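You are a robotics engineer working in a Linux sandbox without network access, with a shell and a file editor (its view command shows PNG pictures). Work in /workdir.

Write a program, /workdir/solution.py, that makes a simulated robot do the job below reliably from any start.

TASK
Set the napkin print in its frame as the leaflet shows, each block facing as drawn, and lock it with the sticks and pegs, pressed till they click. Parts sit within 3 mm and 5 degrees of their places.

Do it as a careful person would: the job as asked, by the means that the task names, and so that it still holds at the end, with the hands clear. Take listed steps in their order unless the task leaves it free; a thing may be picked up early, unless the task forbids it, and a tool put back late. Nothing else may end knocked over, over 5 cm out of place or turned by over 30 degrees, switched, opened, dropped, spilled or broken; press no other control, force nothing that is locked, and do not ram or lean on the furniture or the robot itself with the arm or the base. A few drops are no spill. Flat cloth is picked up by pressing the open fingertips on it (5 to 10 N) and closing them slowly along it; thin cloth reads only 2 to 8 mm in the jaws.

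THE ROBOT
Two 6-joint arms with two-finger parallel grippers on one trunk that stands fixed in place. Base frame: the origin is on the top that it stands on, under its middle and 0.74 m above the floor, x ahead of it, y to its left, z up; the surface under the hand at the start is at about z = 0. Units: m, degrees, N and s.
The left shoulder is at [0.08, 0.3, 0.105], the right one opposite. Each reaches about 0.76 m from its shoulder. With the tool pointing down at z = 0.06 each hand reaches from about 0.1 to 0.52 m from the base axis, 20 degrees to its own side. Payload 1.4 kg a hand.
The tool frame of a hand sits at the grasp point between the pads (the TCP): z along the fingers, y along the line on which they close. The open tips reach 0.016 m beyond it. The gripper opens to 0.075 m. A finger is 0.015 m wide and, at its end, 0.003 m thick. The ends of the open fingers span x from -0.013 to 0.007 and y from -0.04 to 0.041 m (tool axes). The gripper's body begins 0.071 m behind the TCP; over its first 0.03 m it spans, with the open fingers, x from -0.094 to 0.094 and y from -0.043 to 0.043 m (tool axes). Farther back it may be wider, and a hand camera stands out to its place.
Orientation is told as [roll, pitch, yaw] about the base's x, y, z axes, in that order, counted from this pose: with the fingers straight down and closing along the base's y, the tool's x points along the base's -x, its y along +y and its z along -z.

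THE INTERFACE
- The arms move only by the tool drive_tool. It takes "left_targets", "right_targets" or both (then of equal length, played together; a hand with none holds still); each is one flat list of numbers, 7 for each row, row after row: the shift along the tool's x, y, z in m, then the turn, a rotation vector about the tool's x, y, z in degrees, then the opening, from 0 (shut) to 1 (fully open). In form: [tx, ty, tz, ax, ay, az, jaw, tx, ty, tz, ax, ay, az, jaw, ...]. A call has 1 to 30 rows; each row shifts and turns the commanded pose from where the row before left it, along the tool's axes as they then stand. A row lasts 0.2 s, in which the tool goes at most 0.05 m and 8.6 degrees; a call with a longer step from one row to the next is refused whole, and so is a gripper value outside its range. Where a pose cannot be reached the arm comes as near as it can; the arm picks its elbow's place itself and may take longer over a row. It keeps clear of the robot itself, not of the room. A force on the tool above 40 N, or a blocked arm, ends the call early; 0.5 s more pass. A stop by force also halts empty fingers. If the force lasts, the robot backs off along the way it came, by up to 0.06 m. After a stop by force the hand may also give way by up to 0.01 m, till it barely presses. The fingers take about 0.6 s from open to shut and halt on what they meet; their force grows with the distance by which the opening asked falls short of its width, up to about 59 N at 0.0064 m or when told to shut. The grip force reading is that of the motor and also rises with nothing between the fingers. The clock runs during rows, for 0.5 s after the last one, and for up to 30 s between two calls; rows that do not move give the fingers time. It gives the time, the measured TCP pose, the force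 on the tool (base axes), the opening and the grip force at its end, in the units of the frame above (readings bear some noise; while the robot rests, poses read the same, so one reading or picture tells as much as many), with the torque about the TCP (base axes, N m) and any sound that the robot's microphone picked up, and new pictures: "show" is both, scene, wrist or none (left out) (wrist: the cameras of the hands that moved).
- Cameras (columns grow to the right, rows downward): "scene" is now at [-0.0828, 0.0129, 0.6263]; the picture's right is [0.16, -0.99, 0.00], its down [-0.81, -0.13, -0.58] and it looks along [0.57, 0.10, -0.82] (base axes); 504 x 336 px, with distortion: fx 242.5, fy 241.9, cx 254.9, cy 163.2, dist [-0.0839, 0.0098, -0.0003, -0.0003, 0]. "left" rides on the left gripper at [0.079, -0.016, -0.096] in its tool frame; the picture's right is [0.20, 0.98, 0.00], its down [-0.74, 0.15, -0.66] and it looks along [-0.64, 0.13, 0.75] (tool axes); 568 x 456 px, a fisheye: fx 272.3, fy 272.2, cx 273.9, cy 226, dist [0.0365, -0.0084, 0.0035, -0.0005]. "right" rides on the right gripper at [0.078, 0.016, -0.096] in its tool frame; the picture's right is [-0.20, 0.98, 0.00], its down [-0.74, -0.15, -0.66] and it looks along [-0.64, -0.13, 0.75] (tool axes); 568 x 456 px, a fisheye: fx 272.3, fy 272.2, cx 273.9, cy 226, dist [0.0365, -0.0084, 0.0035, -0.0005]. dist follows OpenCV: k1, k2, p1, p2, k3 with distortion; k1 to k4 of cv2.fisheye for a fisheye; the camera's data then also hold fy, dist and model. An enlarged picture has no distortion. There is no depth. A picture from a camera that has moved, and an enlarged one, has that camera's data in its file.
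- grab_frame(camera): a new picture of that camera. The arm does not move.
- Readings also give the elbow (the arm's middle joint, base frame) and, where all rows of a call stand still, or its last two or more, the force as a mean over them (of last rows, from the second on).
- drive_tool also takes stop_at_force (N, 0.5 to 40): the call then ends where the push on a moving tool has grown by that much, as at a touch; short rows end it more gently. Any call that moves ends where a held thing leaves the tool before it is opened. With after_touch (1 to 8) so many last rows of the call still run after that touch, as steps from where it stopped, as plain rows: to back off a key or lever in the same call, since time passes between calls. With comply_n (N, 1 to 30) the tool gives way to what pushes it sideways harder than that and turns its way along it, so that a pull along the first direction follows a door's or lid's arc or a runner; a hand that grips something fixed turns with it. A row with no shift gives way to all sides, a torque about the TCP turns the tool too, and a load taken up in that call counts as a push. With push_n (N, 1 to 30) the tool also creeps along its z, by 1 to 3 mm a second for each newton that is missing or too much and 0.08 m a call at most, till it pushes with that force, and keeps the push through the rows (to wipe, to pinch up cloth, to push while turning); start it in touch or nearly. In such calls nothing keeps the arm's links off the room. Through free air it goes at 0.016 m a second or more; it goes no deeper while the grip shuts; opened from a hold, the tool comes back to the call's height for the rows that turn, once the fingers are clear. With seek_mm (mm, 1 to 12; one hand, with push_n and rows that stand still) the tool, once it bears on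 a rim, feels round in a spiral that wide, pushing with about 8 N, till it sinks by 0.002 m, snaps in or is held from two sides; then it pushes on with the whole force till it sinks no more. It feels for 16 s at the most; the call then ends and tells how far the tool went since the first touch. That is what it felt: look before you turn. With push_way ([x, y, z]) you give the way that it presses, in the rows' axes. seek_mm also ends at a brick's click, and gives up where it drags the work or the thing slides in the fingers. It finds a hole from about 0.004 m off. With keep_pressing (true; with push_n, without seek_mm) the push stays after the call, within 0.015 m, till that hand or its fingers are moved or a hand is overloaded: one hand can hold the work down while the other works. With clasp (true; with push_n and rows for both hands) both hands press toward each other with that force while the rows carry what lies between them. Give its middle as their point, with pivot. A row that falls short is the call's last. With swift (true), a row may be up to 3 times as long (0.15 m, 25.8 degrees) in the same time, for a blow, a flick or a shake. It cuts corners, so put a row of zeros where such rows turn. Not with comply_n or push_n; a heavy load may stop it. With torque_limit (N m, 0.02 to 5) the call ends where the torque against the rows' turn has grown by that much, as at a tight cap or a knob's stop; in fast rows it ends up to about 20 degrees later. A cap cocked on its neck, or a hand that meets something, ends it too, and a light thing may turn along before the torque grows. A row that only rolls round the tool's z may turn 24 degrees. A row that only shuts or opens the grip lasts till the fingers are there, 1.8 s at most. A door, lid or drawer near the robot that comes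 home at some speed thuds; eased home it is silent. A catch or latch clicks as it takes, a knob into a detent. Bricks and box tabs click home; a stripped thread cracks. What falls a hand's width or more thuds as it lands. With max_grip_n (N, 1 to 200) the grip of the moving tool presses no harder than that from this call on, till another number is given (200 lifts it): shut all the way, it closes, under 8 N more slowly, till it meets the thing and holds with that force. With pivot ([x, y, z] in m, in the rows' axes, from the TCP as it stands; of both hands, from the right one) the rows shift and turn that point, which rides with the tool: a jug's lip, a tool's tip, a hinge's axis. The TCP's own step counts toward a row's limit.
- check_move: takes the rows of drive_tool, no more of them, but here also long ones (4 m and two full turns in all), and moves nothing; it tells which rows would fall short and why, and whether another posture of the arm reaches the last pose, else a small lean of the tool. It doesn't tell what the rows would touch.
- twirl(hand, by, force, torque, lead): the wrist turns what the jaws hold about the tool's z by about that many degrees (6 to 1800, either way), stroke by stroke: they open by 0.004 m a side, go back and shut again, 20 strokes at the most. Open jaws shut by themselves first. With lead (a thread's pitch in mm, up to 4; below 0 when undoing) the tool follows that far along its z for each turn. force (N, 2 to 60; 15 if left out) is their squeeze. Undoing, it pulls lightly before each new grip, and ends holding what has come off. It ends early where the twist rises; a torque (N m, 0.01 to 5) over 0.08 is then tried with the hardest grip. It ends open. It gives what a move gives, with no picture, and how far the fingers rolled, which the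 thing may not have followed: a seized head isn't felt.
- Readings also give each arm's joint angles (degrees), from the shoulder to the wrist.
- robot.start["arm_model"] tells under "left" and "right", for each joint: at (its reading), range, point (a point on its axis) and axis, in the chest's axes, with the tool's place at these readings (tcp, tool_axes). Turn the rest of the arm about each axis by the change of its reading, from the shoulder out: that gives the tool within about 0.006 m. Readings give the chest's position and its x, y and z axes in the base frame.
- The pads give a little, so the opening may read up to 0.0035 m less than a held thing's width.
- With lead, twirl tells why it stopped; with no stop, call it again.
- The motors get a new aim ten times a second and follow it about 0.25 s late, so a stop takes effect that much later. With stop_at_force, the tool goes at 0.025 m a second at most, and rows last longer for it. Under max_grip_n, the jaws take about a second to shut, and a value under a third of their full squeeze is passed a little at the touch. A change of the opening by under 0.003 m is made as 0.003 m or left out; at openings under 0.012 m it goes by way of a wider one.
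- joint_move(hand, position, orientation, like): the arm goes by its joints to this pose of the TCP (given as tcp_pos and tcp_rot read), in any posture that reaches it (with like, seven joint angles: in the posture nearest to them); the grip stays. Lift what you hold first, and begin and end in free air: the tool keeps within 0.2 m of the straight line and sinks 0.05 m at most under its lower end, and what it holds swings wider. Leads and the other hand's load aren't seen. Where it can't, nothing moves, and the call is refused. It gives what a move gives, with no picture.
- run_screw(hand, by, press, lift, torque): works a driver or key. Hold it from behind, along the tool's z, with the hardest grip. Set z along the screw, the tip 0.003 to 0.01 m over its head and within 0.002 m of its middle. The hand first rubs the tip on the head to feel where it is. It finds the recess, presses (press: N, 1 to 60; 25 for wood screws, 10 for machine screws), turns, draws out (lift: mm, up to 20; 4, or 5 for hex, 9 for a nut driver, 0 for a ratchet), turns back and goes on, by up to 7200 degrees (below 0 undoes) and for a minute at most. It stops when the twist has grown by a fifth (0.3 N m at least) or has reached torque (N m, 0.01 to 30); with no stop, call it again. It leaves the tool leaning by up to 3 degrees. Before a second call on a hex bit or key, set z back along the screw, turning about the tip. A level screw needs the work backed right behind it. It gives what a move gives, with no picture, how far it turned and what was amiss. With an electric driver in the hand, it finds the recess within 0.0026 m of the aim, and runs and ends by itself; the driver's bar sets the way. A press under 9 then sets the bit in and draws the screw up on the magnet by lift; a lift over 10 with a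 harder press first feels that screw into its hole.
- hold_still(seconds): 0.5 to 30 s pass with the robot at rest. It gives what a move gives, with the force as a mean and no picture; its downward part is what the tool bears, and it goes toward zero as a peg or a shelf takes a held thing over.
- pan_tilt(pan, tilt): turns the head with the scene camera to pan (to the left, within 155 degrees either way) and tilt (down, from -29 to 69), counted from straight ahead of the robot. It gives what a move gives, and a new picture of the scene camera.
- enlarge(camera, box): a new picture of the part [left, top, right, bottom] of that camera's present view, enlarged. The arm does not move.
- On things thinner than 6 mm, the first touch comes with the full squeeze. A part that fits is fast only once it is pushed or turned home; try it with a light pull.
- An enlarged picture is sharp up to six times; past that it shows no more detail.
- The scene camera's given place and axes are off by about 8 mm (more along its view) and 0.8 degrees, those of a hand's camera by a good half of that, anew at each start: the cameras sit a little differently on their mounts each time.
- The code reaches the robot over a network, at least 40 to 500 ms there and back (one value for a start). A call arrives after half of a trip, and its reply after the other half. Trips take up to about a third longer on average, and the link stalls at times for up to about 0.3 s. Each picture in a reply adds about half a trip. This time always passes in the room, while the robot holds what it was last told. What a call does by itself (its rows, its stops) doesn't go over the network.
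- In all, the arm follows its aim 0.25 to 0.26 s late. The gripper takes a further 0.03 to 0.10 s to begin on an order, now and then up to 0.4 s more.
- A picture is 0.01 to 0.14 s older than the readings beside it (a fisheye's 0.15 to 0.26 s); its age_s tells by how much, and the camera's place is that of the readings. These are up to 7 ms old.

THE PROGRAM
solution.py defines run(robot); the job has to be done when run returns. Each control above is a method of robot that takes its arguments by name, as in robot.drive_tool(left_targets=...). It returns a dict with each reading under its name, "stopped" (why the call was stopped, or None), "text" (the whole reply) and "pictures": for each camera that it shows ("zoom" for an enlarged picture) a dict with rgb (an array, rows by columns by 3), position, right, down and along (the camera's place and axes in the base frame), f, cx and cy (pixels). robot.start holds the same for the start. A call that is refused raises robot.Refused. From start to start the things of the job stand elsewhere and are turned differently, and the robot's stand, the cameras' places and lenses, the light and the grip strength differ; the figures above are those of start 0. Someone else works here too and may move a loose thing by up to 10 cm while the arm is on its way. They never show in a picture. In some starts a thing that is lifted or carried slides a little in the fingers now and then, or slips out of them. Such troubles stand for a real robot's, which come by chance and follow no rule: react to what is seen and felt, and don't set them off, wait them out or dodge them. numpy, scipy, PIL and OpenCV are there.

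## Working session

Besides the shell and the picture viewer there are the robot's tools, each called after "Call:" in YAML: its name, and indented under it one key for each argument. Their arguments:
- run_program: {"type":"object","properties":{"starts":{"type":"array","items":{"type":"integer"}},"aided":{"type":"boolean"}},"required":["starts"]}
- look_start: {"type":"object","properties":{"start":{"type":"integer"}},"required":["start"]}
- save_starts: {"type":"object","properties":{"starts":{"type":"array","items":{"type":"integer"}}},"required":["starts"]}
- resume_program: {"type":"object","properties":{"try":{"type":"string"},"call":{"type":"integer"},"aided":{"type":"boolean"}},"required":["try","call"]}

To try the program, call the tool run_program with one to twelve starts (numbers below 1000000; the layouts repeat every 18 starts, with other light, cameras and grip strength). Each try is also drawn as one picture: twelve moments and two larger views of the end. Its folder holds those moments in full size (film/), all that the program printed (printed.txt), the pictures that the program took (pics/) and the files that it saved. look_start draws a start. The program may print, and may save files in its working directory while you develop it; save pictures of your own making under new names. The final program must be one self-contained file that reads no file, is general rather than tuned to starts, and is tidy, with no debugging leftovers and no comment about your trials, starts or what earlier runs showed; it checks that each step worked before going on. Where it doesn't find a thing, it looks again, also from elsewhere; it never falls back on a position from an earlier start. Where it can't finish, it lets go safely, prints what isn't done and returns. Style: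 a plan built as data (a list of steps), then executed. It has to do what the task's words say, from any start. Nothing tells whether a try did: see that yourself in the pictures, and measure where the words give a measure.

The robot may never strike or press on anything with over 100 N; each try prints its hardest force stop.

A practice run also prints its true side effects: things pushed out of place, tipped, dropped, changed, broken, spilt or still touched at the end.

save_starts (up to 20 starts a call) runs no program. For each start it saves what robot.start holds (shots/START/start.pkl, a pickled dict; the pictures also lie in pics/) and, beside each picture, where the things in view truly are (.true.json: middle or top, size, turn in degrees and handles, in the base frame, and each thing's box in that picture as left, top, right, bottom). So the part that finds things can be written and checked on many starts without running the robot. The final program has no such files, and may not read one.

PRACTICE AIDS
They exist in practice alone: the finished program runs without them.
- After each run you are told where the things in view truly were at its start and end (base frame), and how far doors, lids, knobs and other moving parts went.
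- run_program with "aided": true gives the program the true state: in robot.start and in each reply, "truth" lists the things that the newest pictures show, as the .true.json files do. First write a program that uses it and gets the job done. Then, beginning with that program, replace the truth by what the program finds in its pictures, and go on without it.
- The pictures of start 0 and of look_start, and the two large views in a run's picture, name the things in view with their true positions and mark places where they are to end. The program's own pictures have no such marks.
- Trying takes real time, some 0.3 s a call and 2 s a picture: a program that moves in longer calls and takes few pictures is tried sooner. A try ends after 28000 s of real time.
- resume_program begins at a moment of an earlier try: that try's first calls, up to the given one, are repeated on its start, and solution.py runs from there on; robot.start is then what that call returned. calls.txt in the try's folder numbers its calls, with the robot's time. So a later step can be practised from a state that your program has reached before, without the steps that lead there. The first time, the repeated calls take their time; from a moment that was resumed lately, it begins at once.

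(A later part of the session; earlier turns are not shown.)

```bash
cd /workdir; cat dev/k_job.py
```

```text
class Arms:
    """Gets the two arms about, one at a time, and looks with them and with the head."""

    OVERHEAD = 55.0

    def __init__(self, robot):
        self.robot, self.world, self.busy, self.scene = robot, None, None, None
        self.hands = [Hand(robot, "left"), Hand(robot, "right")]

    def outline(self, hand):
        points = gripper_points(round(hand.jaw if hand.held is None else hand.width))
        return points if hand.held is None else np.vstack([points, carry(hand.grip, hand.held.shape.skin[::3])])

    def ascent(self, hand, T, height):
        return hand.ascent(T, max(0, height - carry(T, self.outline(hand))[:, 2].min()))

    def make_way(self, hand):
        if self.busy is not hand:
            self.park()

    def claim(self, hand, opening, *poses):
        """Readies an empty hand, and tells whether it can work at some poses; one where it cannot is shunned."""
        self.make_way(hand)
        if hand.jaw != opening:
            hand.open(opening)
        for T in poses:
            if not hand.gets_to(T):
                hand.shun(T, np.inf)
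                return False
        return True

    def travel(self, hand, T, tremble=False):
        self.make_way(hand)
        self.busy = hand
        self.fly(hand, T, tremble)

    def fly(self, hand, T, tremble=False):
        """Up, over everything that lies about, and down again."""
        obstacles, ways = self.world.obstacles(but=hand.held), []
        for tucked, height in itertools.product((False, True), (self.OVERHEAD, self.OVERHEAD + 30)):
            up, descent = hand.way(self.ascent(hand, hand.goal, height), 14), self.ascent(hand, T, height)[::-1]
            over, down = hand.posture(descent[0]), hand.way(descent, 14)
            stops = [up[-1], *[hand.tucked(end) for end in (up[-1], over) if tucked], over]
            across = [joints for a, b in zip(stops, stops[1:]) for joints in hand.swing_to(a, b)]
            tools = np.array([hand.calibration.tool(joints) for joints in across])
            ways.append((clearance(carry(tools, self.outline(hand)), obstacles).min(), up + across, down))
            if ways[-1][0] > 10:
                break
        _, across, down = max(ways, key=lambda way: way[0])
        hand.play(across)
        hand.catch_up()
        hand.play(down, tremble)

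    @staticmethod
    def parking(hand):
        outward = turn(math.copysign(100, hand.linkage.base[1]) * Z)
        return pose(hand.linkage.base + outward @ (320, 0, 130), outward @ DOWN)

    def park(self):
        if self.busy:
            self.fly(self.busy, self.parking(self.busy))
        self.busy = None

    def first_look(self):
        """Parks both arms before anything is known of the room, drawing them in before they swing out, and looks."""
        for hand in self.hands:
            parked = hand.posture(self.parking(hand))
            stops = [hand.wanted, hand.tucked(hand.wanted), hand.tucked(parked), parked]
            hand.play([joints for a, b in zip(stops, stops[1:]) for joints in hand.swing_to(a, b)])
            hand.anchor()
        self.survey()

    def choose(self, tools, costs, opening, room, purpose, later=()):
        """Which hand is to take which of some tool poses: the cheapest within reach that has so much room around it.

        `later` holds further lists of poses that the hand has to go on to.
        """
        stages, costs = np.array([tools, *later]), np.array(costs, float)
        while len(left := np.flatnonzero(np.isfinite(costs))):
            totals = np.full((len(self.hands), len(costs)), np.inf)
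            for total, hand in zip(totals, self.hands):
                total[left] = np.max([reach_cost(self.world, hand, stage[left]) for stage in stages], 0) + 0.4 * (hand is not self.busy)
            costs[np.isinf(totals).all(0)] = np.inf
            cheapest = np.argsort(costs + totals.min(0))[:200]
            costs[cheapest[room_for(stages[0, cheapest], [opening] * len(cheapest), self.world.obstacles()) <= room]] = np.inf
            for best in cheapest[np.isfinite(costs[cheapest])][:1]:
                if self.claim(hand := self.hands[totals[:, best].argmin()], opening, *stages[:, best]):
                    return hand, best
        raise Trouble(f"no hand can get there to {purpose}")

    def overview(self, pan):
        """One sharp view of the table, joined from enlarged pictures of the scene camera."""
        whole = self.scene = View(self.robot.pan_tilt(pan=pan, tilt=58)["pictures"]["scene"])
        tile = np.array([128, 85])
        table = whole.pixels(carry(inv(whole.pose), [(x, y, 0) for x in (50, 590) for y in (-620, 0, 620)]))
        low, high = np.maximum(table.min(0), 6), np.minimum(table.max(0), whole.size - 6)
        starts = [np.linspace(a, b - size, math.ceil((b - a - 6) / (size - 6))).round() for a, b, size in zip(low, high, tile)]
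        boxes = [[int(v) for v in (*corner, *(corner + tile))] for corner in itertools.product(*starts)]
        return mosaic([self.robot.enlarge(camera="scene", box=box)["pictures"]["zoom"] for box in boxes])

    def survey(self, pan=0):
        """Parks the arms and brings what is known of the table up to date."""
        self.park()
        for aside in (0, 15, -15):
            view = self.overview(pan + aside)
            if (seen := find_board(view)) is not None:
                break
        else:
            raise Trouble("the board with the frame is not to be seen")
        world = self.world = self.world or World(board_on_table(view.pose, seen))
        world.head = world.board @ inv(seen)
        glance = Glance(view, world.head)
        search = Search(glance)
        if world.leaflet is None:
            world.leaflet = find_leaflet(world, search)
        world.parts = [part for part in world.parts if world.still_there(glance, part)]
        find_parts(world, glance, search)

    def close_up(self, hand):
        """The scene camera's sharpest glance at the frame, with a hand in front of it."""
        world = self.world
        expected = inv(world.head) @ world.frame
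        middle = self.scene.pixels(carry(expected, -15 * X))
        view = View(self.robot.enlarge(camera="scene", box=[round(v) for v in (*middle - (42, 28), *middle + (42, 28))])["pictures"]["zoom"])
        glance = Glance(view, world.head, blinds=hand.fingers())
        found = fit(view, FRAME, expected, spread(2, 0.1), world.screens(glance, landmarks=False), (5, 3))
        glance.camera, glance.match = world.frame @ inv(found.pose), found.match
        return glance

    def calibrate(self, hand):
        """Learns where a hand's camera sits and how the arm errs, from its fingers and from views of the frame."""
        base, side, sightings = hand.linkage.base, np.sign(hand.linkage.base[1]), []
        for bearing, radius in ((-70, 190), (0, 200), (45, 260)):
            axes = turn(side * bearing * Z)
            self.travel(hand, pose(base + axes @ (radius, 0, 85), turn(-side * 30 * Z) @ axes @ DOWN))
            sightings.append(find_fingers(hand))
            if sightings[-1].match > 0.75:
                break
        hand.mount = max(sightings, key=by_match).pose
        toward = self.world.frame[:3, 3] * [1, 1, 0] - base
        axes, reach = turn(heading(toward) * Z), min(np.linalg.norm(toward), 380)
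        views = (((-30, 0, 110), 0, 10, 0), ((0, 0, 80), 80, 0, 0), ((0, 0, 80), -80, 0, 0), ((-60, 0, 80), 0, 35, 0),
                 ((-20, 50, 85), 0, 0, 30), ((-20, -50, 85), 20, 0, -30))
        good = 0
        for at, yaw, pitch, roll in views * 2:
            T = pose(base + axes @ (at + reach * X), axes @ turn(yaw * Z) @ turn(-pitch * Y) @ turn(roll * X) @ DOWN)
            if good < len(views) and self.claim(hand, WIDE_OPEN, T):
                self.travel(hand, T)
                good += self.world.glance(hand).match > 0
        if good < 4:
            raise Trouble(f"the {hand.side} hand's camera does not find the frame")
        hand.calibrated, shifts = True, [each.calibration.base() for each in self.hands]
        self.world.robot = [solid.moved(T) for solid, T in zip(ROBOT_STAND, [np.mean(shifts, 0), *shifts])]

    def look_at(self, point, facing):
        """A hand camera's glance at a point, from as near to the direction `facing` as the arms allow."""
        ways = [turn(yaw * Z) @ turn(lean * Y) @ DOWN for yaw in range(0, 360, 20) for lean in (-30, -15, 0, 15, 30)]
        tools = [pose(point, R) @ pose((back, 0, -75)) for R in ways for back in (0, 50)]
        squarely = unit(carry(np.array(tools), [self.hands[0].mount[:3, 3]])[:, 0] - point) @ facing
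        hand, best = self.choose(tools, np.where(squarely > 0.3, -4 * squarely, np.inf), WIDE_OPEN, 10, "look")
        self.travel(hand, tools[best])
        return self.world.glance(hand)

    def look_for(self, kind):
        """Searches the table anew, with the head and then with the hands, until a loose part of a kind turns up."""
        def found():
            return any(part.kind == kind and part.step is None for part in self.world.parts)

        for pan in (0, 20, -20):
            self.survey(pan)
            if found():
                return
        for y, x in itertools.product(range(-480, 481, 120), (150, 0, -170)):
            with contextlib.suppress(Trouble):
                glance = self.look_at(carry(self.world.board, (x, y, 20)), Z)
                find_parts(self.world, glance, Search(glance))
            if found():
                return
        raise Defeat(f"no {kind} is to be found")


class Job(Arms):
    """The skills, from carrying one part to setting the whole print."""

    GRIP = 55

    # Taking and leaving.

    def pick(self, part, hop):
        """Takes a part as planned; returns False if the plan turns out not to fit."""
        hand, planned, wide = hop.hand, part.pose, min(hop.width + 24, WIDE_OPEN)
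        if not self.claim(hand, wide, part.pose @ hop.grasp, hop.release @ hop.grasp):
            return False
        self.travel(hand, part.pose @ hop.grasp @ pose(-50 * Z))
        for opening, back in ((wide, 22), (hop.width + Route.PICK_GAP, 0)):
            glance = self.world.glance(hand)
            if self.world.examine(glance, part) < SEEN:
                raise Trouble(f"the {part.kind} is not where it was")
            distance, rotation = apart(part.pose, planned)
            if distance > 6 or rotation > 8:
                hand.shun(planned @ hop.grasp, 0.2 if glance.match else 1.0)
                return False
            hand.jaw = opening
            hand.settle(part.pose @ hop.grasp @ pose(-back * Z))
        hand.open(0, max_grip_n=self.GRIP)
        if not hop.width - 4.5 < hand.width < hop.width + 2:
            raise Trouble(f"the grip on the {part.kind} reads {hand.width:.1f} mm")
        expected = inv(hop.grasp)
        hand.held, hand.taken_at = part, part.pose
        hand.grip = pose((inv(hand.tool) @ part.pose)[:3, 3] * [1, 0, 1] + expected[1, 3] * Y, expected)
        return True

    def check_grip(self, hand):
        """Looks at the frame and at the part in the fingers, and corrects both the arm and the grip by that.

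        A stick is seen along its length, which tells little of its tilt, so it has to show a slide very clearly.
        """
        glance, part = self.world.glance(hand), hand.held
        tool, is_stick = glance.camera @ inv(hand.mount), "stick" in part.kind

        def sighting(shift=0 * X, spin=0, slack=2.5):
            start = tool @ turned(shifted(hand.grip, shift), spin * Y, TIP * Z)
            return self.world.locate(glance, part, start, (slack, 0.4, slack), (0.8, 1.6 * slack, 0.8), axes=tool[:3, :3])

        found = sighting(slack={"long stick": 0.8, "short stick": 1.8}.get(part.kind, 2.5))
        if found.match < 0.68:
            slides = itertools.product((0 * X, 6 * X, -6 * X, 5 * Z, -5 * Z), (0, -10, 10))
            other = max((sighting(*slide) for slide in slides), key=by_match)
            found = other if other.match > max(found.match + 0.12, 0.8 * is_stick) else found
        if found.match < (0.25 if is_stick else 0.45):
            raise Trouble(f"the {part.kind} has slipped")
        hand.grip, part.pose = inv(tool) @ found.pose, found.pose
        return found.match

    def let_go(self, hand, rest, gap, away):
        hand.held.pose, hand.held = rest, None
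        hand.open(hand.width + 1 + Route.RELEASE_GAP)
        if gap > Route.RELEASE_GAP:
            hand.open(hand.width + gap - Route.RELEASE_GAP)
        hand.move(shifted(hand.goal, away), step=8)

    def put_down(self, hand, release, rest):
        part = hand.held
        self.travel(hand, shifted(release, 20 * Z) @ inv(hand.grip))
        self.check_grip(hand)
        hand.settle(shifted(release, 1 * Z) @ inv(hand.grip))
        hand.move(shifted(release, -1.5 * Z) @ inv(hand.grip), step=2)
        self.let_go(hand, rest, 14, -45 * hand.goal[:3, 2])
        if self.world.examine(self.world.glance(hand), part) < SEEN:
            raise Trouble(f"the {part.kind} does not lie where it was put")

    def sweep(self, part):
        """Pushes a part that no hand can take out into the open with the shut fingertips."""
        world, middle = self.world, part.pose[:3, 3]
        outline, ground = carry(part.pose, part.shape.skin), world.ground(middle)
        others = [solid for solid in world.obstacles(but=part) if solid.corners[:, 2].max() > outline[:, 2].min() + 3]
        leanings = [turn(lean * turn(a * Z) @ X) for lean in (15, 30, 45, 55) for a in range(0, 360, 45)]
        attitudes = [R @ turn(yaw * Z) @ DOWN for R in (np.eye(3), *leanings) for yaw in range(0, 360, 30)]
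        tools, costs, strokes = [], [], []
        for way in turn(np.outer(range(0, 360, 15), Z)) @ X:
            shifts = np.outer(np.arange(0, 81, 5), way)
            room = clearance(outline + shifts[:, None], others, 25.0)
            free = np.logical_and.accumulate((room > min(room[0], 8) - 0.5) & world.within_bounds((middle + shifts) * [1, 1, 0]))
            elbow_room = clearance((middle + shifts)[:, None], world.robot + world.furniture(), 110.0)
            gains = free * (room + elbow_room / 2 + np.minimum(np.linalg.norm(middle + shifts, axis=1), 350) / 10)
            if gains[best := gains.argmax()] > gains[0] + 5:
                tip = middle * [1, 1, 0] + ((outline - middle) @ way).min() * way + (ground + min(8, middle[2] - ground)) * Z
                for aside in (0, 6, -6):
                    tools += [pose(tip - 9 * way + aside * np.cross(Z, way), R) @ pose(-TIP * Z) for R in attitudes]
                    costs += [abs(aside) / 12 - gains[best] / 15] * len(attitudes)
                    strokes += [shifts[best] + 6 * way] * len(attitudes)
        halfway, ends = ([shifted(T, share * stroke) for T, stroke in zip(tools, strokes)] for share in (0.4, 1))
        hand, best = self.choose(tools, costs, 0, 2, f"take the {part.kind}", (halfway, ends))
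        self.travel(hand, tools[best] @ pose(-35 * Z))
        world.glance(hand)
        hand.settle(tools[best])
        hand.move(ends[best], shifted(ends[best], -5 * unit(strokes[best])), step=4)
        self.survey()

    def recover(self):
        """Puts back what is still held, frees the fingers, and looks over the table."""
        if hand := self.busy:
            hand.play(hand.swing_to(hand.wanted, hand.joints, 8))
            with contextlib.suppress(self.robot.Refused):
                hand.anchor()
            if hand.held and hand.width > 5:
                with contextlib.suppress(Trouble):
                    self.fly(hand, shifted(hand.taken_at, Z) @ inv(hand.grip))
                hand.held.pose = hand.tool @ hand.grip
            hand.held = None
            if hand.jaw == 0 and hand.width > 3:
                hand.open(hand.width + 6)
            self.park()
        if self.world:
            self.survey()

    # Setting parts in the frame.

    def packed(self, step):
        """A part's place as the parts already set allow it."""
        T, half = step.pose, np.abs(step.pose[:3, :3]) @ SHAPES[step.kind].half
        for part in self.world.parts:
            if part.step not in (None, step) and part.kind != "peg":
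                due, now = (carry(P, part.shape.corners) for P in (part.step.pose, inv(self.world.frame) @ part.pose))
                beyond = due.min(0) - step.pose[:3, 3] - half
                beside = np.abs(due.mean(0) - step.pose[:3, 3]) - half - np.ptp(due, axis=0) / 2
                for axis in (0, 1):
                    if abs(beyond[axis]) < 2 and beside[1 - axis] < 2:
                        T[axis, 3] = min(T[axis, 3], now[:, axis].min() - half[axis])
        return T

    def goals(self, step):
        """Where a part may be let go: at its place, or a finger's breadth short of it."""
        if step.kind == "peg":
            return [Drop(self.world.frame @ step.pose @ pose(axes=turn(yaw * Z))) for yaw in range(0, 360, 15)]
        place = self.packed(step)
        gaps = {"long stick": [(7, 0), (9, 0)], "short stick": [(0, 8.5), (0, 10)]}.get(step.kind, [(0, 0), (8, 0), (0, 8)])
        return [Drop(self.world.frame @ shifted(place, (-x, -y, 0)) @ pose(axes=R), None, (x + y) / 10)
                for x, y in gaps for R in step.likenesses()]

    def lower_block(self, step, hand, release):
        """Lowers a block or a stick a little clear of its neighbours and slides it up to them."""
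        frame = self.world.frame
        free = np.abs((inv(frame) @ release)[:2, 3] - self.packed(step)[:2, 3]) < 4
        slide = frame[:3, :2] @ free
        entry = shifted(release, -3.5 * slide)
        self.come_down(hand, entry, 27, 2)
        path = [shifted(entry, 1.2 * Z), shifted(release, 1.2 * Z + 2.5 * slide), shifted(release, -1.5 * Z + slide)]
        hand.move(*[T @ inv(hand.grip) for T in path], step=2)

    def lower_long_stick(self, step, hand, release):
        """The stick just fits between the walls: one end goes in first, up to its wall, and then the other."""
        for way in (self.world.frame[:3, 1], -self.world.frame[:3, 1]):
            entry = turned(shifted(release, 11 * (Z - way)), 7 * np.cross(Z, way))
            self.come_down(hand, entry, 27, 3)
            path = [shifted(entry, 2 * Z + 19 * way), shifted(release, 8 * way + Z), shifted(release, 5 * way - 2 * Z), shifted(release, -2 * Z)]
            hand.move(*[T @ inv(hand.grip) for T in path], step=2)
            if hand.height_over(release) < 3.2:
                return
        raise Trouble(f"the {step.name} does not go down between the walls")

    def sight_peg(self, hand, height_known=False):
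        """Corrects the grip by the scene camera, since the hand's own camera tells the peg's distance only roughly."""
        part = hand.held
        part.pose = T = hand.tool @ hand.grip
        glance, sight = self.close_up(hand), unit((T - hand.tool @ hand.mount)[:3, 3])
        axes, doubt, starts = turn(swing(Z, sight)), (0.8, 0.8, 4), np.outer(range(-6, 7, 2), sight)
        if height_known:
            axes, doubt, starts = np.eye(3), (2, 2, 0.2), 1.5 * np.array([0 * X, X, -X, Y, -Y])
        found = max((self.world.locate(glance, part, shifted(T, start), doubt, 1.5, (5, 3), axes, T) for start in starts),
                    key=by_match)
        if found.match > 0.42 and glance.match > 0.4:
            hand.grip = inv(hand.tool) @ found.pose
        return found.match

    def lower_peg(self, step, hand, release):
        """Touches the floor beside the hole, takes aim from there, and feels for the hole with the peg's pilot, and presses."""
        toward = self.world.frame[:3, :3] @ -nearest_axis((step.x, step.y, 0))
        along = np.cross(Z, toward)

        def at(inward, aside, up):
            return shifted(release, inward * toward + aside * along + up * Z) @ inv(hand.grip)

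        def borne_down(T):
            hand.bear(-12 * Z, hand.posture(T), tremble=True)
            return hand.tool[2, 3]

        self.travel(hand, at(-2.2, 0, 32), tremble=True)
        self.check_grip(hand)
        hand.settle(at(-2.2, 0, 24))
        self.sight_peg(hand)
        hand.settle(at(-2.2, 8, 13))
        hand.move(at(-2.2, 8, 1), step=2)
        if not 2 < hand.height_over(release) < 12:
            raise Trouble(f"the {step.name} does not touch the floor where it should")
        touching = shifted(hand.tool, -Z)
        floor = borne_down(touching)
        hand.bear(-2 * Z, hand.posture(touching))
        hand.grip = inv(hand.tool) @ shifted(hand.tool @ hand.grip, (PILOT - hand.height_over(release)) * Z)
        self.sight_peg(hand, height_known=True)
        hand.heard, rise = "", [touching, shifted(touching, 4 * Z)]
        spots = [(2.3 * x + 1.15 * (y % 2), 2.0 * y) for x, y in itertools.product(range(-2, 3), range(-2, 3))]
        for x, y in sorted(spots, key=lambda spot: math.hypot(spot[0] + 0.5, 1.3 * spot[1]))[:14]:
            inward, aside = np.array([toward, along]) @ self.world.frame[:3, :2] @ (x, y)
            hand.move(*rise, step=3)
            hand.settle(at(inward, aside, PILOT + 3))
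            hand.move(at(inward, aside, PILOT - 1), step=2)
            rise = [hand.goal, at(inward - 2, aside, PILOT + 3)]
            if borne_down(hand.goal) < floor - 0.9 or "snap" in hand.heard:
                hand.held.locked = hand.press(rise[0])
                return
        hand.move(*rise, at(-2.5, 0, PILOT + 5), step=3)
        raise Trouble(f"the {step.name} does not find its hole")

    def come_down(self, hand, entry, high, low):
        """Brings the held part down over a pose, correcting by a look at two heights."""
        self.travel(hand, shifted(entry, (high + 2) * Z) @ inv(hand.grip), tremble=True)
        self.check_grip(hand)
        hand.settle(shifted(entry, high * Z) @ inv(hand.grip))
        hand.settle(shifted(entry, low * Z) @ inv(hand.grip))
        self.check_grip(hand)

    def set_in(self, step, hand, release):
        part = hand.held
        {"peg": self.lower_peg, "long stick": self.lower_long_stick}.get(step.kind, self.lower_block)(step, hand, release)
        rest = shifted(release, 3 * Z * (not part.locked)) if step.kind == "peg" else self.world.rested(part.kind, hand.tool @ hand.grip)
        self.let_go(hand, rest, Route.RELEASE_GAP, 30 * Z)
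        part.step, part.pushes = step, 0
        if step.kind != "peg":
            self.check_place(hand, part, step)
        elif not part.locked:
            raise Trouble(f"the {step.name} does not click")

    def check_place(self, hand, part, step):
        part.step = None
        if self.world.examine(self.world.glance(hand), part) < SEEN or not self.belongs(part, step):
            raise Trouble(f"the {step.name} is not in its place")
        part.step = step

    def misfit(self, part, step):
        """How far a part is from a step's place: x, y, z and the angle."""
        now, due = inv(self.world.frame) @ part.pose, step.pose
        rotation = min(apart(now, due @ pose(axes=R))[1] for R in step.likenesses())
        return np.append(now[:3, 3] - due[:3, 3], angle(now[:3, 2], Z) if step.kind == "peg" else rotation)

    def belongs(self, part, step):
        """Whether a part stands so near a step's place that pushing or pressing will bring it home."""
        x, y, z, rotation = self.misfit(part, step)
        if step.kind == "peg":
            return math.hypot(x, y) < 7 and z < 6.5 and rotation < 22
        return -14 < x < 3 and -14 < y < 3 and z < 2.5 and rotation < 18

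    def push(self, part, axis):
        """Pushes a part home along one of the frame's axes with the shut fingertips."""
        frame, way = self.world.frame, self.world.frame[:3, axis]
        across, place = np.cross(Z, way), frame @ part.step.pose
        rear, home = ((carry(T, part.shape.corners) @ way).min() for T in (part.pose, place))
        touch = part.pose[:3, 3] * [1, 1, 0] + (rear - 3 - part.pose[:3, 3] @ way) * way
        if part.kind == "long stick":
            touch += HOLES[0, 1] * frame[:3, 1]
        tools, costs = [], []
        for height, side, roll, lean, gap in itertools.product((5, 11.5), (1, -1), (12, 22), range(-30, 31, 10), (3, 1.8)):
            axes = turn(-roll * across) @ turn(lean * way) @ np.column_stack([side * across, side * way, -Z])
            tip = touch + (BOARD_TOP + FLOOR + height + 6 * abs(math.sin(math.radians(lean)))) * Z
            tools.append(pose(tip - gap * way - TIP * axes[:, 2], axes))
            costs.append(height / 12 - gap / 10)
        part.pushes += 1
        hand, best = self.choose(tools, costs, 0, 1.2, f"push the {part.step.name}")
        start = tools[best]
        self.travel(hand, shifted(start, 24 * Z), tremble=True)
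        self.world.glance(hand)
        hand.settle(start)
        end = shifted(start, (home - 3 - carry(start, TIP * Z) @ way) * way)
        hand.move(end, step=2)
        hand.bear((5 if "stick" in part.kind else 2) * way)
        hand.play(hand.swing_to(hand.wanted, hand.posture(shifted(hand.tool, -2 * way)), 6))
        hand.move(shifted(hand.goal, 30 * Z - 3 * way), step=8)
        part.pose = shifted(pose(part.pose[:3, 3], nearest_like(part.pose, place)), -self.misfit(part, part.step)[axis] * way)
        self.check_place(hand, part, part.step)

    def press(self, part):
        """Takes a peg that stands loose in its hole by the head and presses it until it clicks."""
        home = self.world.frame @ part.step.pose
        ways = [turn(yaw * Z) @ turn(lean * Y) @ DOWN for yaw in range(0, 360, 15) for lean in (0, -10, -20)]
        tools = [pose(carry(home, 15 * Z), R) @ pose(-TIP * Z) for R in ways]
        hand, best = self.choose(tools, np.zeros(len(ways)), 34, 1, f"press the {part.step.name}")
        hand.heard, seated = "", tools[best]
        self.travel(hand, shifted(seated, 35 * Z), tremble=True)
        self.world.glance(hand)
        hand.settle(shifted(seated, 3 * Z))
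        hand.open(0, max_grip_n=self.GRIP)
        part.locked = hand.width > 15 and hand.press(hand.tool)
        hand.open(34)
        hand.move(shifted(hand.goal, 35 * Z), step=8)
        if not part.locked:
            hand.shun(seated, 0.4)
            raise Trouble(f"the {part.step.name} does not click")
        part.pose = home

    # Working through the plan.

    def fetch(self, step):
        """Carries a part for a step one leg of its way to the frame."""
        loose = [part for part in self.world.parts if part.kind == step.kind and part.step is None]
        for part in loose:
            if self.belongs(part, step):
                part.step = step
                return
        if not loose:
            return self.look_for(step.kind)
        goals = self.goals(step)
        hops = [(hop, part) for part in loose if (hop := Route(self.world, self.hands, part, goals).first_hop())]
        if not hops:
            return self.sweep(loose[0])
        hop, part = min(hops, key=lambda option: option[0].cost - 10 * self.world.in_frame(option[1].pose[:3, 3]))
        if not part.ink_known and part.looks < 4:
            part.looks += 1
            with contextlib.suppress(Trouble):
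                return self.world.examine(self.look_at(part.pose[:3, 3], part.pose[:3, 2]), part)
        taking = part.pose @ hop.grasp
        try:
            if self.pick(part, hop):
                if hop.rest is None:
                    self.set_in(step, hop.hand, hop.release)
                else:
                    self.put_down(hop.hand, hop.release, hop.rest)
        except Trouble:
            hop.hand.shun(taking, 0.8)
            raise

    def next_action(self, step):
        """What a step still needs, as a function to call; None once it is done."""
        part = self.world.part_for(step)
        if part is None:
            return lambda: self.fetch(step)
        if step.kind == "peg":
            return None if part.locked else lambda: self.press(part)
        later = PLAN[PLAN.index(step) + 1:]
        shut_in = [other for other in later if self.world.part_for(other) and (other.kind == "peg" or "stick" not in step.kind)]
        short = -self.misfit(part, step)[:2] * {"short stick": [0.3, 1], "long stick": [1, 0]}.get(step.kind, 1)
        if shut_in or part.pushes >= 3 or short.max() < (0.9 if "stick" in step.kind else 2.8):
            return None
        return lambda: self.push(part, short.argmax())

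    def is_done(self, step):
        part = self.world.part_for(step)
        return part is not None and (part.locked if step.kind == "peg" else np.all(np.abs(self.misfit(part, step)) < (3, 3, 3, 5)))

    def agenda(self, plan):
        """All that is still to be done, as functions to call, in their order."""
        if self.world is None:
            yield self.first_look
        yield from (functools.partial(self.calibrate, hand) for hand in self.hands if not hand.calibrated)
        yield from filter(None, map(self.next_action, plan))

    def work(self, plan):
        troubles, upset = collections.Counter(), False
        for _ in range(150):
            action = self.recover if upset else next(self.agenda(plan), None)
            if action is None:
                return
            try:
                action()
                upset = False
            except (Trouble, self.robot.Refused) as trouble:
                troubles[str(trouble)] += 1
                if troubles.total() > 20 or troubles[str(trouble)] > 5:
                    break
                print(f"Trying again: {trouble}.")
                upset = True
        raise Defeat("too many attempts have failed")
```

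```bash
cd /workdir; cat dev/k_edges.py dev/k_steps.py dev/k_run.py; cat dev/rp.py; cat dev/gt.py; cat dev/x1.py
```

```text
class Solid:
    """A convex body."""

    def __init__(self, corners):
        hull = ConvexHull(corners)
        self.corners = np.asarray(corners, float)[hull.vertices]
        self.planes = np.unique(hull.equations.round(6), axis=0)
        self.middle = self.corners.mean(0)
        self.radius = np.linalg.norm(self.corners - self.middle, axis=1).max()

    def moved(self, T):
        result = copy.copy(self)
        result.corners, result.middle, result.planes = carry(T, self.corners), carry(T, self.middle), self.planes @ inv(T)
        return result

    def distance(self, points):
        return (points @ self.planes[:, :3].T + self.planes[:, 3]).max(-1)

    def hides(self, eye, points, grow):
        start = self.planes[:, :3] @ eye + self.planes[:, 3] - grow
        slope = (points - eye) @ self.planes[:, :3].T
        cross = -start / np.where(np.abs(slope) < 1e-9, 1e-9, slope)
        enter = np.where(slope < 0, cross, 0).max(-1)
        leave = np.where(slope >= 0, cross, 1).min(-1)
        return enter < leave


def box(low, high):
    return Solid(list(itertools.product(*zip(low, high))))


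def clearance(points, solids, far=12.0):
    """How near each set of points comes to any of the solids, up to `far`."""
    result, flat = np.full(len(points), far), points.reshape(-1, 3)
    owner = np.repeat(np.arange(len(points)), points.shape[1])
    order = np.argsort(flat[:, 2])
    flat, owner = flat[order], owner[order]
    least, most = flat.min(0), flat.max(0)
    for solid in solids:
        low, high = solid.corners.min(0) - far, solid.corners.max(0) + far
        if np.all(low < most) and np.all(high > least):
            below = flat[:np.searchsorted(flat[:, 2], high[2])]
            near = np.flatnonzero(np.all((below > low) & (below < high), 1))
            np.minimum.at(result, owner[near], solid.distance(flat[near]))
    return result


ANY = (0.0, 0.0, 0.0)
BRIGHTER = (1.0, 1.0, 1.0)
DARKER = (-1.0, -1.0, -1.0)


def edge(start, end, side, facing=(), contrast=ANY, weight=1.0, spacing=3.0, inset=0.5):
    """Samples along a straight edge, one row each.

    The edge shows when every direction in `facing` points at the camera. `contrast` is how the
    colour changes when crossing it toward `side`: in one given way, or in either of two.
    """
    start, end = np.array(start, float), np.array(end, float)
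    count = max(1, round(np.linalg.norm(end - start) / spacing))
    points = start + np.outer((np.arange(count) + inset) / (count - 1 + 2 * inset), end - start)
    facing = np.ravel([*facing, ANY, ANY][:2])
    rest = np.concatenate([unit(end - start), unit(side), facing, np.resize(unit(contrast), 6), [weight]])
    return np.column_stack([points, np.tile(rest, (count, 1))])


POINT, ALONG, SIDE, FACE_A, FACE_B = (slice(i, i + 3) for i in range(0, 15, 3))
CONTRASTS, WEIGHT = slice(15, 21), 21


def box_edges(low, high, weight=1.0, spacing=3.0, outward=ANY):
    rows, limits = [], np.array([low, high], float)
    for axis in range(3):
        a, b = (axis + 1) % 3, (axis + 2) % 3
        for i, j in itertools.product((0, 1), repeat=2):
            ends = limits.copy()
            ends[:, a], ends[:, b] = limits[i, a], limits[j, b]
            first, second = np.eye(3)[a] * (2 * i - 1), np.eye(3)[b] * (2 * j - 1)
            for facing, side, contrast, share in (((first, second), first - second, ANY, 0.5),
                                                  ((first, -second), second, outward, 1), ((-first, second), first, outward, 1)):
                rows.append(edge(*ends, side, facing, contrast, weight * share, spacing, 1.0))
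    return np.vstack(rows)


@dataclass
class Sighting:
    """A shape's pose in a camera's axes, with how well its edges matched."""
    pose: np.ndarray
    match: float = 0.0
    count: int = 0
    information: np.ndarray = None

    @property
    def evidence(self):
        return (self.match - 0.4) * self.count


def by_match(sighting):
    return sighting.match


def facing_edges(shape, T):
    """The edge samples of a shape at T that it does not itself hide from the camera."""
    eye = inv(T)[:3, 3]
    rows = shape.edges(eye)
    sight = eye - rows[:, POINT]
    rows = rows[((sight * rows[:, FACE_A]).sum(1) >= 0) & ((sight * rows[:, FACE_B]).sum(1) >= 0)]
    for solid in shape.solids if len(shape.solids) > 1 else ():
        rows = rows[~solid.hides(eye, rows[:, POINT], -0.4)]
    return rows


def visible_edges(view, shape, T, screens):
    """The edge samples of a shape at T that the camera can see."""
    rows = facing_edges(shape, T)
    rows = rows[view.inside(view.pixels(carry(T, rows[:, POINT])))]
    points = carry(T, rows[:, POINT])
    for solid, grow in screens:
        shown = ~solid.hides(np.zeros(3), points, grow)
        rows, points = rows[shown], points[shown]
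    return rows


def project_edges(view, rows, T):
    points = carry(T, rows[:, POINT])
    at = view.pixels(points)
    along = unit(view.pixels(points + 0.2 * rows[:, ALONG] @ T[:3, :3].T) - at)
    normal = along[:, ::-1] * [1, -1]
    side = view.pixels(points + 0.2 * rows[:, SIDE] @ T[:3, :3].T) - at
    return at, along, normal * np.where((normal * side).sum(1, keepdims=True) < 0, -1, 1)


def edge_response(rows, gradient):
    first, second = np.moveaxis(rows[:, CONTRASTS].reshape(len(rows), *[1] * (gradient.ndim - 2), 2, 3), -2, 0)
    response = np.maximum((gradient * first).sum(-1), (gradient * second).sum(-1))
    return np.where(np.any(first, -1), response, np.linalg.norm(gradient, axis=-1))


def find_edges(view, image, rows, T, reach):
    """For each sample, the offsets and strengths of the four best edges across it in the picture."""
    at, along, normal = project_edges(view, rows, T)
    steps = np.arange(-reach - 2, reach + 3)
    grid = (at[:, None, None] + steps[:, None, None] * normal[:, None, None]
            + np.array([-1.2, 0, 1.2])[:, None] * along[:, None, None])
    profile = view.sample(grid, image).mean(2)
    response = edge_response(rows, (profile[:, 2:] - profile[:, :-2]) / 2)
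    before, peak, after = response[:, :-2], response[:, 1:-1], response[:, 2:]
    strength = np.where((peak > before) & (peak >= after), peak, 0)
    offset = steps[2:-2] + np.clip((before - after) / (2 * (before - 2 * peak + after) - 1e-9), -0.5, 0.5)
    best = np.argsort(-strength, 1)[:, :4]
    strength, offset = np.take_along_axis(strength, best, 1), np.take_along_axis(offset, best, 1)
    return at, normal, offset, np.clip((strength - 0.012) / 0.07, 0, 1) * (0.6 + 0.4 * strength / (strength[:, :1] + 1e-6))


def nudged(T, step):
    return pose(T[:3, 3] + step[:3], turn(step[3:]) @ T[:3, :3])


def difference(T, reference):
    return np.concatenate([T[:3, 3] - reference[:3, 3], turn_of(T[:3, :3] @ reference[:3, :3].T)])


def edge_slopes(view, points, origin, normal):
    """How far each sample moves across its edge, in pixels, per millimetre and degree of the pose."""
    at = view.pixels(points)
    shift = np.stack([((view.pixels(points + 0.05 * axis) - at) * normal).sum(1) / 0.05 for axis in np.eye(3)], 1)
    return np.column_stack([shift, np.radians(np.cross(points - origin, shift))])


def fit(view, shape, T, prior, screens=(), reaches=(10, 5, 3), anchor=None):
    """Moves a shape from T (camera axes) onto its edges; `prior` is the information that holds it at `anchor`."""
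    anchor, image = T if anchor is None else anchor, shape.image(view, np.linalg.norm(T[:3, 3]))
    for reach in reaches:
        rows = visible_edges(view, shape, T, screens)
        if len(rows) < 8:
            return Sighting(T, information=prior)
        at, normal, offsets, strengths = find_edges(view, image, rows, T, reach)
        slopes = edge_slopes(view, carry(T, rows[:, POINT]), T[:3, 3], normal)
        index, start, step = np.arange(len(rows)), T, np.zeros(6)
        away = difference(start, anchor)
        for scale in np.geomspace(0.6 * reach, max(0.7, 0.2 * reach), 6):
            errors = offsets - (slopes @ step)[:, None]
            merits = strengths / (1 + (errors / scale) ** 2) ** 2
            best = merits.argmax(1)
            weights = merits[index, best] * rows[:, WEIGHT] / max(scale, 1.0) ** 2
            information = (slopes * weights[:, None]).T @ slopes
            step = np.linalg.solve(information + prior, slopes.T @ (weights * offsets[index, best]) - prior @ away)
        T = nudged(start, step)
    close = (strengths * np.exp(-((offsets - (slopes @ step)[:, None]) / 1.5) ** 2)).max(1)
    return Sighting(T, float(np.average(close, weights=rows[:, WEIGHT])), len(rows), information)


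def spread(millimetres, degrees, axes=np.eye(3)):
    """The information matrix for given uncertainties along and about the columns of `axes`."""
    result = np.zeros((6, 6))
    result[:3, :3] = axes @ np.diag(np.ones(3) / np.square(millimetres)) @ axes.T
    result[3:, 3:] = axes @ np.diag(np.ones(3) / np.square(degrees)) @ axes.T
    return result


def slide_to_edges(view, shape, T, screens=(), reach=40, spins=(-4, -2, 0, 2, 4), sizes=(0.96, 1, 1.04)):
    """A coarse search: the camera turn and range that lay most of a shape's edges on edges of the picture."""
    rows = visible_edges(view, shape, T, screens)
    if len(rows) < 8:
        return T
    rows = rows[::max(1, len(rows) // 160)]
    smooth = cv2.GaussianBlur(shape.image(view, np.linalg.norm(T[:3, 3])), (0, 0), 1.3)
    gradients = np.dstack([cv2.Sobel(smooth, cv2.CV_32F, *way) / 8 for way in ((1, 0), (0, 1))]) * view.valid[..., None]
    sight = unit(carry(T, rows[:, POINT]).mean(0))
    middle = view.pixels(sight * 100)
    shifts = np.array(list(itertools.product(np.arange(-reach, reach + 1, 3), repeat=2)), float)
    turns = turn(np.degrees(np.cross(sight, view.rays(middle + shifts))))
    best = (-1, T)
    for spin, size in itertools.product(spins, sizes):
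        trial = shifted(turned(T, sight * spin, sight * 0), sight * (size - 1) * np.linalg.norm(T[:3, 3]))
        normal = project_edges(view, rows, trial)[2]
        at = view.pixels(np.einsum("sij,nj->nsi", turns, carry(trial, rows[:, POINT])))
        index = np.clip(np.rint(at), 0, view.size - 1).astype(int)
        found = gradients[index[..., 1], index[..., 0]]
        across = found[..., :3] * normal[:, None, :1] + found[..., 3:] * normal[:, None, 1:]
        score = rows[:, WEIGHT] @ np.clip(edge_response(rows, across), 0, 0.07)
        if score.max() > best[0]:
            best = (score.max(), pose(axes=turns[score.argmax()]) @ trial)
    return best[1]




@dataclass(frozen=True)
class Step:
    """One part's place in the frame's axes."""
    name: str
    kind: str
    x: float
    y: float
    yaw: float = 0.0

    @property
    def pose(self):
        height = 16.5 if self.kind == "peg" else SHAPES[self.kind].half[2]
        return pose((self.x, self.y, FLOOR + height), turn(self.yaw * Z))

    def likenesses(self):
        """The turns of the part that make no difference."""
        return [np.eye(3), *turn(180 * np.eye(3))] if "stick" in self.kind else [np.eye(3)]


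# The leaflet, row by row from the far side; the print is packed into the frame's far left corner.
PLAN = [
    Step("far left corner", "corner", 49.5, 73.5, -90),
    Step("far border", "long border", 49.5, 13.5, -90),
    Step("far right corner", "corner", 49.5, -46.5, 180),
    Step("left border", "short border", 13.5, 73.5, 0),
    Step("flower", "flower", 13.5, 13.5, -90),
    Step("right border", "short border", 13.5, -46.5, 180),
    Step("near left corner", "corner", -22.5, 73.5, 0),
    Step("near border", "long border", -22.5, 13.5, 90),
    Step("near right corner", "corner", -22.5, -46.5, 90),
    Step("short stick", "short stick", 13.5, -63.5, 0),
    Step("long stick", "long stick", -39.5, 0, 90),
    Step("near peg", "peg", *HOLES[0, :2]),
    Step("right peg", "peg", *HOLES[1, :2]),
]


def run(robot):
    job = Job(robot)
    try:
        job.work(PLAN)
    except Defeat as reason:
        print(f"Stopping, as {reason}.")
    for _ in range(3):
        with contextlib.suppress(Trouble, robot.Refused):
            job.recover()
            break
    left = [step.name for step in PLAN if job.world is None or not job.is_done(step)]
    print(f"Not done: {', '.join(left)}." if left else "The print is set and locked.")
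"""offline replay: J=state(run,call); g=seen(J,run,picname,width)"""
import os,pickle,json,glob
os.environ['PARTS']='k_geom k_kin k_view k_edges k_shapes k_hand k_world k_find k_plan k_steps k_job'
exec(open('/workdir/dev/load.py').read())
np.set_printoptions(suppress=True,precision=1,linewidth=170)
class Fake:
    class Refused(Exception): pass
    def __init__(s,start): s.start=start;s.next=None
    def grab_frame(s,camera): return {'pictures':{camera:s.next}}
    def check_move(s,**k): return {'text':''}
def state(run,call):
    d=pickle.load(open(f'/workdir/runs/{run}/s{call:04d}.pkl','rb'));J=Job(Fake(d['link']))
    W=J.world=World(d['board']);W.robot=[Solid(c) for c in d['robot']];W.leaflet=Solid(d['leaflet'])
    W.parts=[Part(**{**p,'step':None if p['step'] is None else PLAN[p['step']]}) for _,p in d['parts']];J.busy=None if d['busy'] is None else J.hands[d['busy']]
    W.head=d.get('head')
    for h,x in zip(J.hands,d['hands']):
        h.nominal=h.mount;h.calibration.state,h.calibration.cover=x.pop('state'),x.pop('cover');h.__dict__.update(x)
    return J
def seen(J,path,width):
    p=pic(path);h=J.hands['right' in os.path.basename(path)];q=h.linkage.inverse(View(p).pose@inv(h.nominal))
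    h.calibration.moved(q-h.joints);h.joints=q;h.width=width;J.robot.next=p
    return J.world.glance(h)
def show(W,g,name,k=2):
    im=cv2.resize(g.view.rgb,None,fx=k,fy=k,interpolation=cv2.INTER_CUBIC);back=inv(g.camera)
    items=[(s,T,(0,255,0),W.screens(g,landmarks=False)) for s,T in W.landmarks()]+[(p.shape,p.pose,(0,255,255),W.screens(g,[p])) for p in W.parts]
    for shape,T,col,sc in items:
        rows=visible_edges(g.view,shape,back@T,sc)
        for u in g.view.pixels(carry(back@T,rows[:,POINT])): cv2.circle(im,tuple(np.rint(((u+.5)*k-.5)*16).astype(int)),12,col,-1,cv2.LINE_AA,4)
    cv2.imwrite(name,im[...,::-1])
exec(open('/workdir/dev/rp.py').read())
import re,sys
def raw_for(run,v,side):
    a=cv2.imread(f'/workdir/runs/{run}/{v}.jpg');a=cv2.resize(a,(142,114),interpolation=cv2.INTER_AREA).astype(float)
    best=(1e9,None)
    for f in glob.glob(f'/workdir/runs/{run}/pics/*_{side}.png'):
        b=cv2.resize(cv2.imread(f),(142,114),interpolation=cv2.INTER_AREA)
        best=min(best,(np.abs(a-b).mean(),f[:-4]))
    return best[1]
cases=[]
for r in sorted(glob.glob('/workdir/runs/0[34]*/log.txt'))+['/workdir/runs/029_start208/log.txt','/workdir/runs/025_start185/log.txt']:
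    run=r.split('/')[-2];call=None;pk=None;n=0
    for l in open(r):
        m=re.match(r'FETCH (.*) call (\d+)',l)
        if m: call=int(m[2]);step=m[1]
        m=re.match(r'  pick (.*?) (left|right) cost.*lean (\d+) (\d+) tip ([\d.]+).*(final|stage)',l)
        if m: pk=m.groups();n=0
        m=re.match(r'    grip ([\d.]+) \[(.*?)\] w ([\d.]+) (\w+)',l)
        if m and 'stick' in pk[0] and pk[5]=='final' and n<2:
            n+=1
            try:
                J=state(run,call);st=[s for s in PLAN if s.name==step][0];part=[p for p in J.world.parts if p.kind==st.kind][0]
                hop=Route(J.world,J.hands,part,J.goals(st)).first_hop()
                if hop.hand.side!=pk[1]: print('other hand');continue
                cases.append((run,call,step,pk[1],inv(hop.grasp),float(m[3]),raw_for(run,m[4],pk[1]),m[1],m[2]));print(cases[-1][:4],cases[-1][5:],flush=True)
            except Exception as e: print(run,repr(e))
pickle.dump(cases,open('/workdir/dev/grips.pkl','wb'))


import pickle, time, traceback, os
np.set_printoptions(suppress=True,precision=1,linewidth=170)
NP=[0];LOG=open('log.txt','w');CALLS=[0]
def say(*a): print(*a,file=LOG,flush=True)
def show(W,g,name=''):
    k=2 if g.view.size[0]<700 else 1;im=cv2.resize(g.view.rgb,None,fx=k,fy=k,interpolation=cv2.INTER_CUBIC);back=inv(g.camera)
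    items=[(s,T,(0,255,0),W.screens(g,landmarks=False)) for s,T in W.landmarks()]+[(p.shape,p.pose,(0,255,255),W.screens(g,[p])) for p in W.parts]
    for shape,T,col,sc in items:
        rows=visible_edges(g.view,shape,back@T,sc)
        for u in g.view.pixels(carry(back@T,rows[:,POINT])): cv2.circle(im,tuple(np.rint(((u+.5)*k-.5)*16).astype(int)),12,col,-1,cv2.LINE_AA,4)
    NP[0]+=1;cv2.imwrite(f'v{NP[0]:03d}.jpg',im[...,::-1]);return f'v{NP[0]:03d}'
def snap(J):
    r=J.robot;J.robot=None
    for h in J.hands: h.robot=None;h.reply={k:v for k,v in h.reply.items() if k!='pictures'}
    def flat(o):
        if isinstance(o,Part): return ('Part',{**o.__dict__,'step':PLAN.index(o.step) if o.step else None})
        return o
    W=J.world
    d=dict(head=W.head,scene={k:v for k,v in J.scene.__dict__.items() if k not in ('rgb','log','valid')},board=W.board,robot=[s.corners for s in W.robot],leaflet=W.leaflet.corners,parts=[flat(p) for p in W.parts],busy=J.hands.index(J.busy) if J.busy else None,
      hands=[dict(state=h.calibration.state,cover=h.calibration.cover,mount=h.mount,joints=h.joints,wanted=h.wanted,lead=h.lead,aim=h.aim,jaw=h.jaw,width=h.width,shunned=h.shunned) for h in J.hands],link=LINK[0])
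    pickle.dump(d,open(f's{CALLS[0]:04d}.pkl','wb'));J.robot=r
    for h in J.hands: h.robot=r
LINK=[None]
LIMIT=1200
class Enough(BaseException): pass
class Spy:
    def __init__(s,r): s.r=r;s.start=r.start;s.Refused=r.Refused;s.keys=set(r.start);LINK[0]={k:v for k,v in r.start.items()}
    def __getattr__(s,n):
        def f(**k):
            try: x=getattr(s.r,n)(**k)
            except s.Refused as e: CALLS[0]+=1;say('      REFUSED',CALLS[0],n,e);raise
            CALLS[0]+=1
            if n=='check_move' and 'every row' not in x['text'] and 'would meet' not in x['text']: say('      check',CALLS[0],x['text'][:230])
            for key in set(x)-s.keys:
                if not any(w in key for w in ('mean','joints allow','would fall short',' times; ','taken','every row','stopped in row','stops so far')): say('      NEW',CALLS[0],key,str(x[key])[:150])
            if x['stopped']: say('      STOP',CALLS[0],x['stopped'])
            if CALLS[0]>=LIMIT: raise Enough
            return x
        return f
def wrapf(owner,name,after):
    f=getattr(owner,name) if not isinstance(owner,dict) else owner[name]
    def g(*a,**k):
        pre=after(None,*a,**{n:v for n,v in k.items() if n in ('tremble',)}) 
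        try: r=f(*a,**k)
        except BaseException as e: say('   !!',name,repr(e));raise
        if pre: pre(r)
        return r
    setattr(owner,name,g) if not isinstance(owner,dict) else owner.__setitem__(name,g)
def _gl(_,W,h):
    t=h.tool
    def p(g): W.last=g;say('      glance',h.side[0],CALLS[0],round(g.match,2),difference(h.tool,t))
    return p
def _ex(_,W,g,p):
    T=p.pose;return lambda m:say('    examine',p.kind,round(m,2),difference(p.pose,T),'' if p.ink_known else 'ink?',show(W,g))
def _cg(_,J,h):
    T=h.grip;return lambda m:say('    grip',round(m,2),difference(h.grip,T),'w',round(h.width,1),show(J.world,J.world.last))
def _pick(_,J,p,hop):
    T=p.pose@hop.grasp;say('  pick',p.kind,hop.hand.side,'cost',round(hop.cost,1),'at',p.pose[:3,3],'lean',round(angle(T[:3,2],-Z)),round(angle((hop.release@hop.grasp)[:3,2],-Z)),'tip',carry(T,TIP*Z)[2].round(1),'to',(inv(J.world.frame)@hop.release)[:3,3],'final' if hop.rest is None else 'stage')
def _cp(_,J,h,p,step): return lambda r:say('    misfit',step.name,J.misfit(p,step))
def _fetch(_,J,step): snap(J);say('FETCH',step.name,'call',CALLS[0],'t',max(h.reply['time'] for h in J.hands),'cpu',round(time.process_time()))
def _push(_,J,p,*a): snap(J);say('PUSH',p.step.name,a,'call',CALLS[0])
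def _fp(_,W,g,s): return lambda r:say('SURVEY',CALLS[0],'missing',dict(W.missing()),'placed',sum(p.step is not None for p in W.parts),show(W,g))
def _bear(_,h,f,post=None,**k):
    post=h.wanted if post is None else post
    return lambda r:say('      bear',f,'tip off',carry(h.tool,TIP*Z)-carry(h.calibration.tool(post),TIP*Z),'force',h.force,h.heard,(inv(JOB[0].world.frame)@h.tool@h.grip)[:3,3] if h.held else '',h.tool[2,3].round(1))
def _ff(_,h): return lambda r:say('  fingers',round(r.match,2))
def _mv(_,h,*P,**k):
    return lambda r:(say('      moved',difference(h.tool,P[-1])) if h.held and h.held.kind in('peg','long stick') and h.tool[2,3]<80 else None)
def _pl(_,h,P,tremble=False):
    P=list(P);w=P[-1] if P else h.wanted
    return lambda r:(say('        tremble',CALLS[0],np.array2string(h.joints-w,precision=2),difference(h.tool,h.calibration.tool(w))[:3],'q',w.round()) if tremble and VERBOSE else None)
VERBOSE=False
def _st(h,T,*a,f=Hand.settle,**k):
    try: f(h,T,*a,**k)
    except Trouble: say('   settle off',CALLS[0],difference(h.tool,T),'q',h.joints,'want',h.posture(T),h.reply['text'][:300].replace('\n',' '));raise
Hand.settle=_st
def _gt(_,h,T): return lambda r:None if r else say('  barred',h.side,T[:3,3],h.calibration.joints_for(T,h.linkage.at).round())
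def _ho(_,h,T): return lambda r:say('      height over',round(r,1),(h.tool@h.grip-T)[:2,3])
def _sh(_,h): return lambda r:h.held and say('      shaken',h.tool[2,3].round(1),(inv(JOB[0].world.frame)@h.tool@h.grip)[:3,3])
JOB=[None]
def _cu(_,J,h): return lambda g:setattr(J.world,'last',g)
def _sp(_,J,h,*a):
    T=h.tool@h.grip
    def p(m): h.held.pose=h.tool@h.grip;say('    sight',round(m,2),round(J.world.last.match,2),difference(h.held.pose,T),show(J.world,J.world.last))
    return p
def _sw(_,J,p): say('SWEEP',p.kind,p.pose[:3,3],'call',CALLS[0])
def _ch(_,J,tools,costs,*a): return lambda r:say('    chose',r[0].side,a[2],carry(tools[r[1]],TIP*Z),'z',tools[r[1]][:3,2]*100,'y',tools[r[1]][:3,1]*100,round(costs[r[1]],1))
def _an(_,h):
    T=h.tool;return lambda r:say('    anchor',h.side,CALLS[0],difference(T,h.goal),'->',difference(h.tool,h.goal))
def _cup(_,h): say('      lag',np.array(apart(h.tool,h.goal)))
for o,n,a in ((Hand,'catch_up',_cup),(Job,'sweep',_sw),(Arms,'choose',_ch),(Hand,'anchor',_an),(Arms,'close_up',_cu),(Job,'sight_peg',_sp),(Hand,'height_over',_ho),(Hand,'gets_to',_gt),(Hand,'play',_pl),(World,'glance',_gl),(World,'examine',_ex),(Job,'check_grip',_cg),(Job,'pick',_pick),(Job,'check_place',_cp),(Job,'fetch',_fetch),(Job,'push',_push),(Job,'press',_push),(globals(),'find_parts',_fp),(Hand,'bear',_bear),(globals(),'find_fingers',_ff),(Hand,'shun',lambda _,h,T,c:None)): wrapf(o,n,a)
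_run=run;RESUME=None
def restore(J):
    d=pickle.load(open(RESUME,'rb'));CALLS[0]=int(RESUME[-8:-4]);W=J.world=World(d['board']);W.robot=[Solid(c) for c in d['robot']];W.leaflet=Solid(d['leaflet'])
    W.parts=[Part(**{**p,'step':None if p['step'] is None else PLAN[p['step']]}) for _,p in d['parts']];J.busy=None if d['busy'] is None else J.hands[d['busy']]
    W.head,J.scene=d.get('head'),d.get('scene') and View.__new__(View)
    if J.scene: J.scene.__dict__.update(d['scene'])
    else: J.pending=True
    for h,x in zip(J.hands,d['hands']):
        h.calibration.state,h.calibration.cover=x.pop('state'),x.pop('cover');h.__dict__.update(x);h.calibrated=True
def _w(J,plan,f=Job.work):
    JOB[0]=J
    pass
    f(J,plan)
Job.work=_w
def run(robot):
    r=Spy(robot)
    if RESUME: r.start=LINK[0]=pickle.load(open(RESUME,'rb'))['link'];Job.first_look=restore
    try: _run(r)
    except Enough: pass
    except Exception: say(traceback.format_exc());raise
    print('calls',CALLS[0],'cpu',round(time.process_time()))
```

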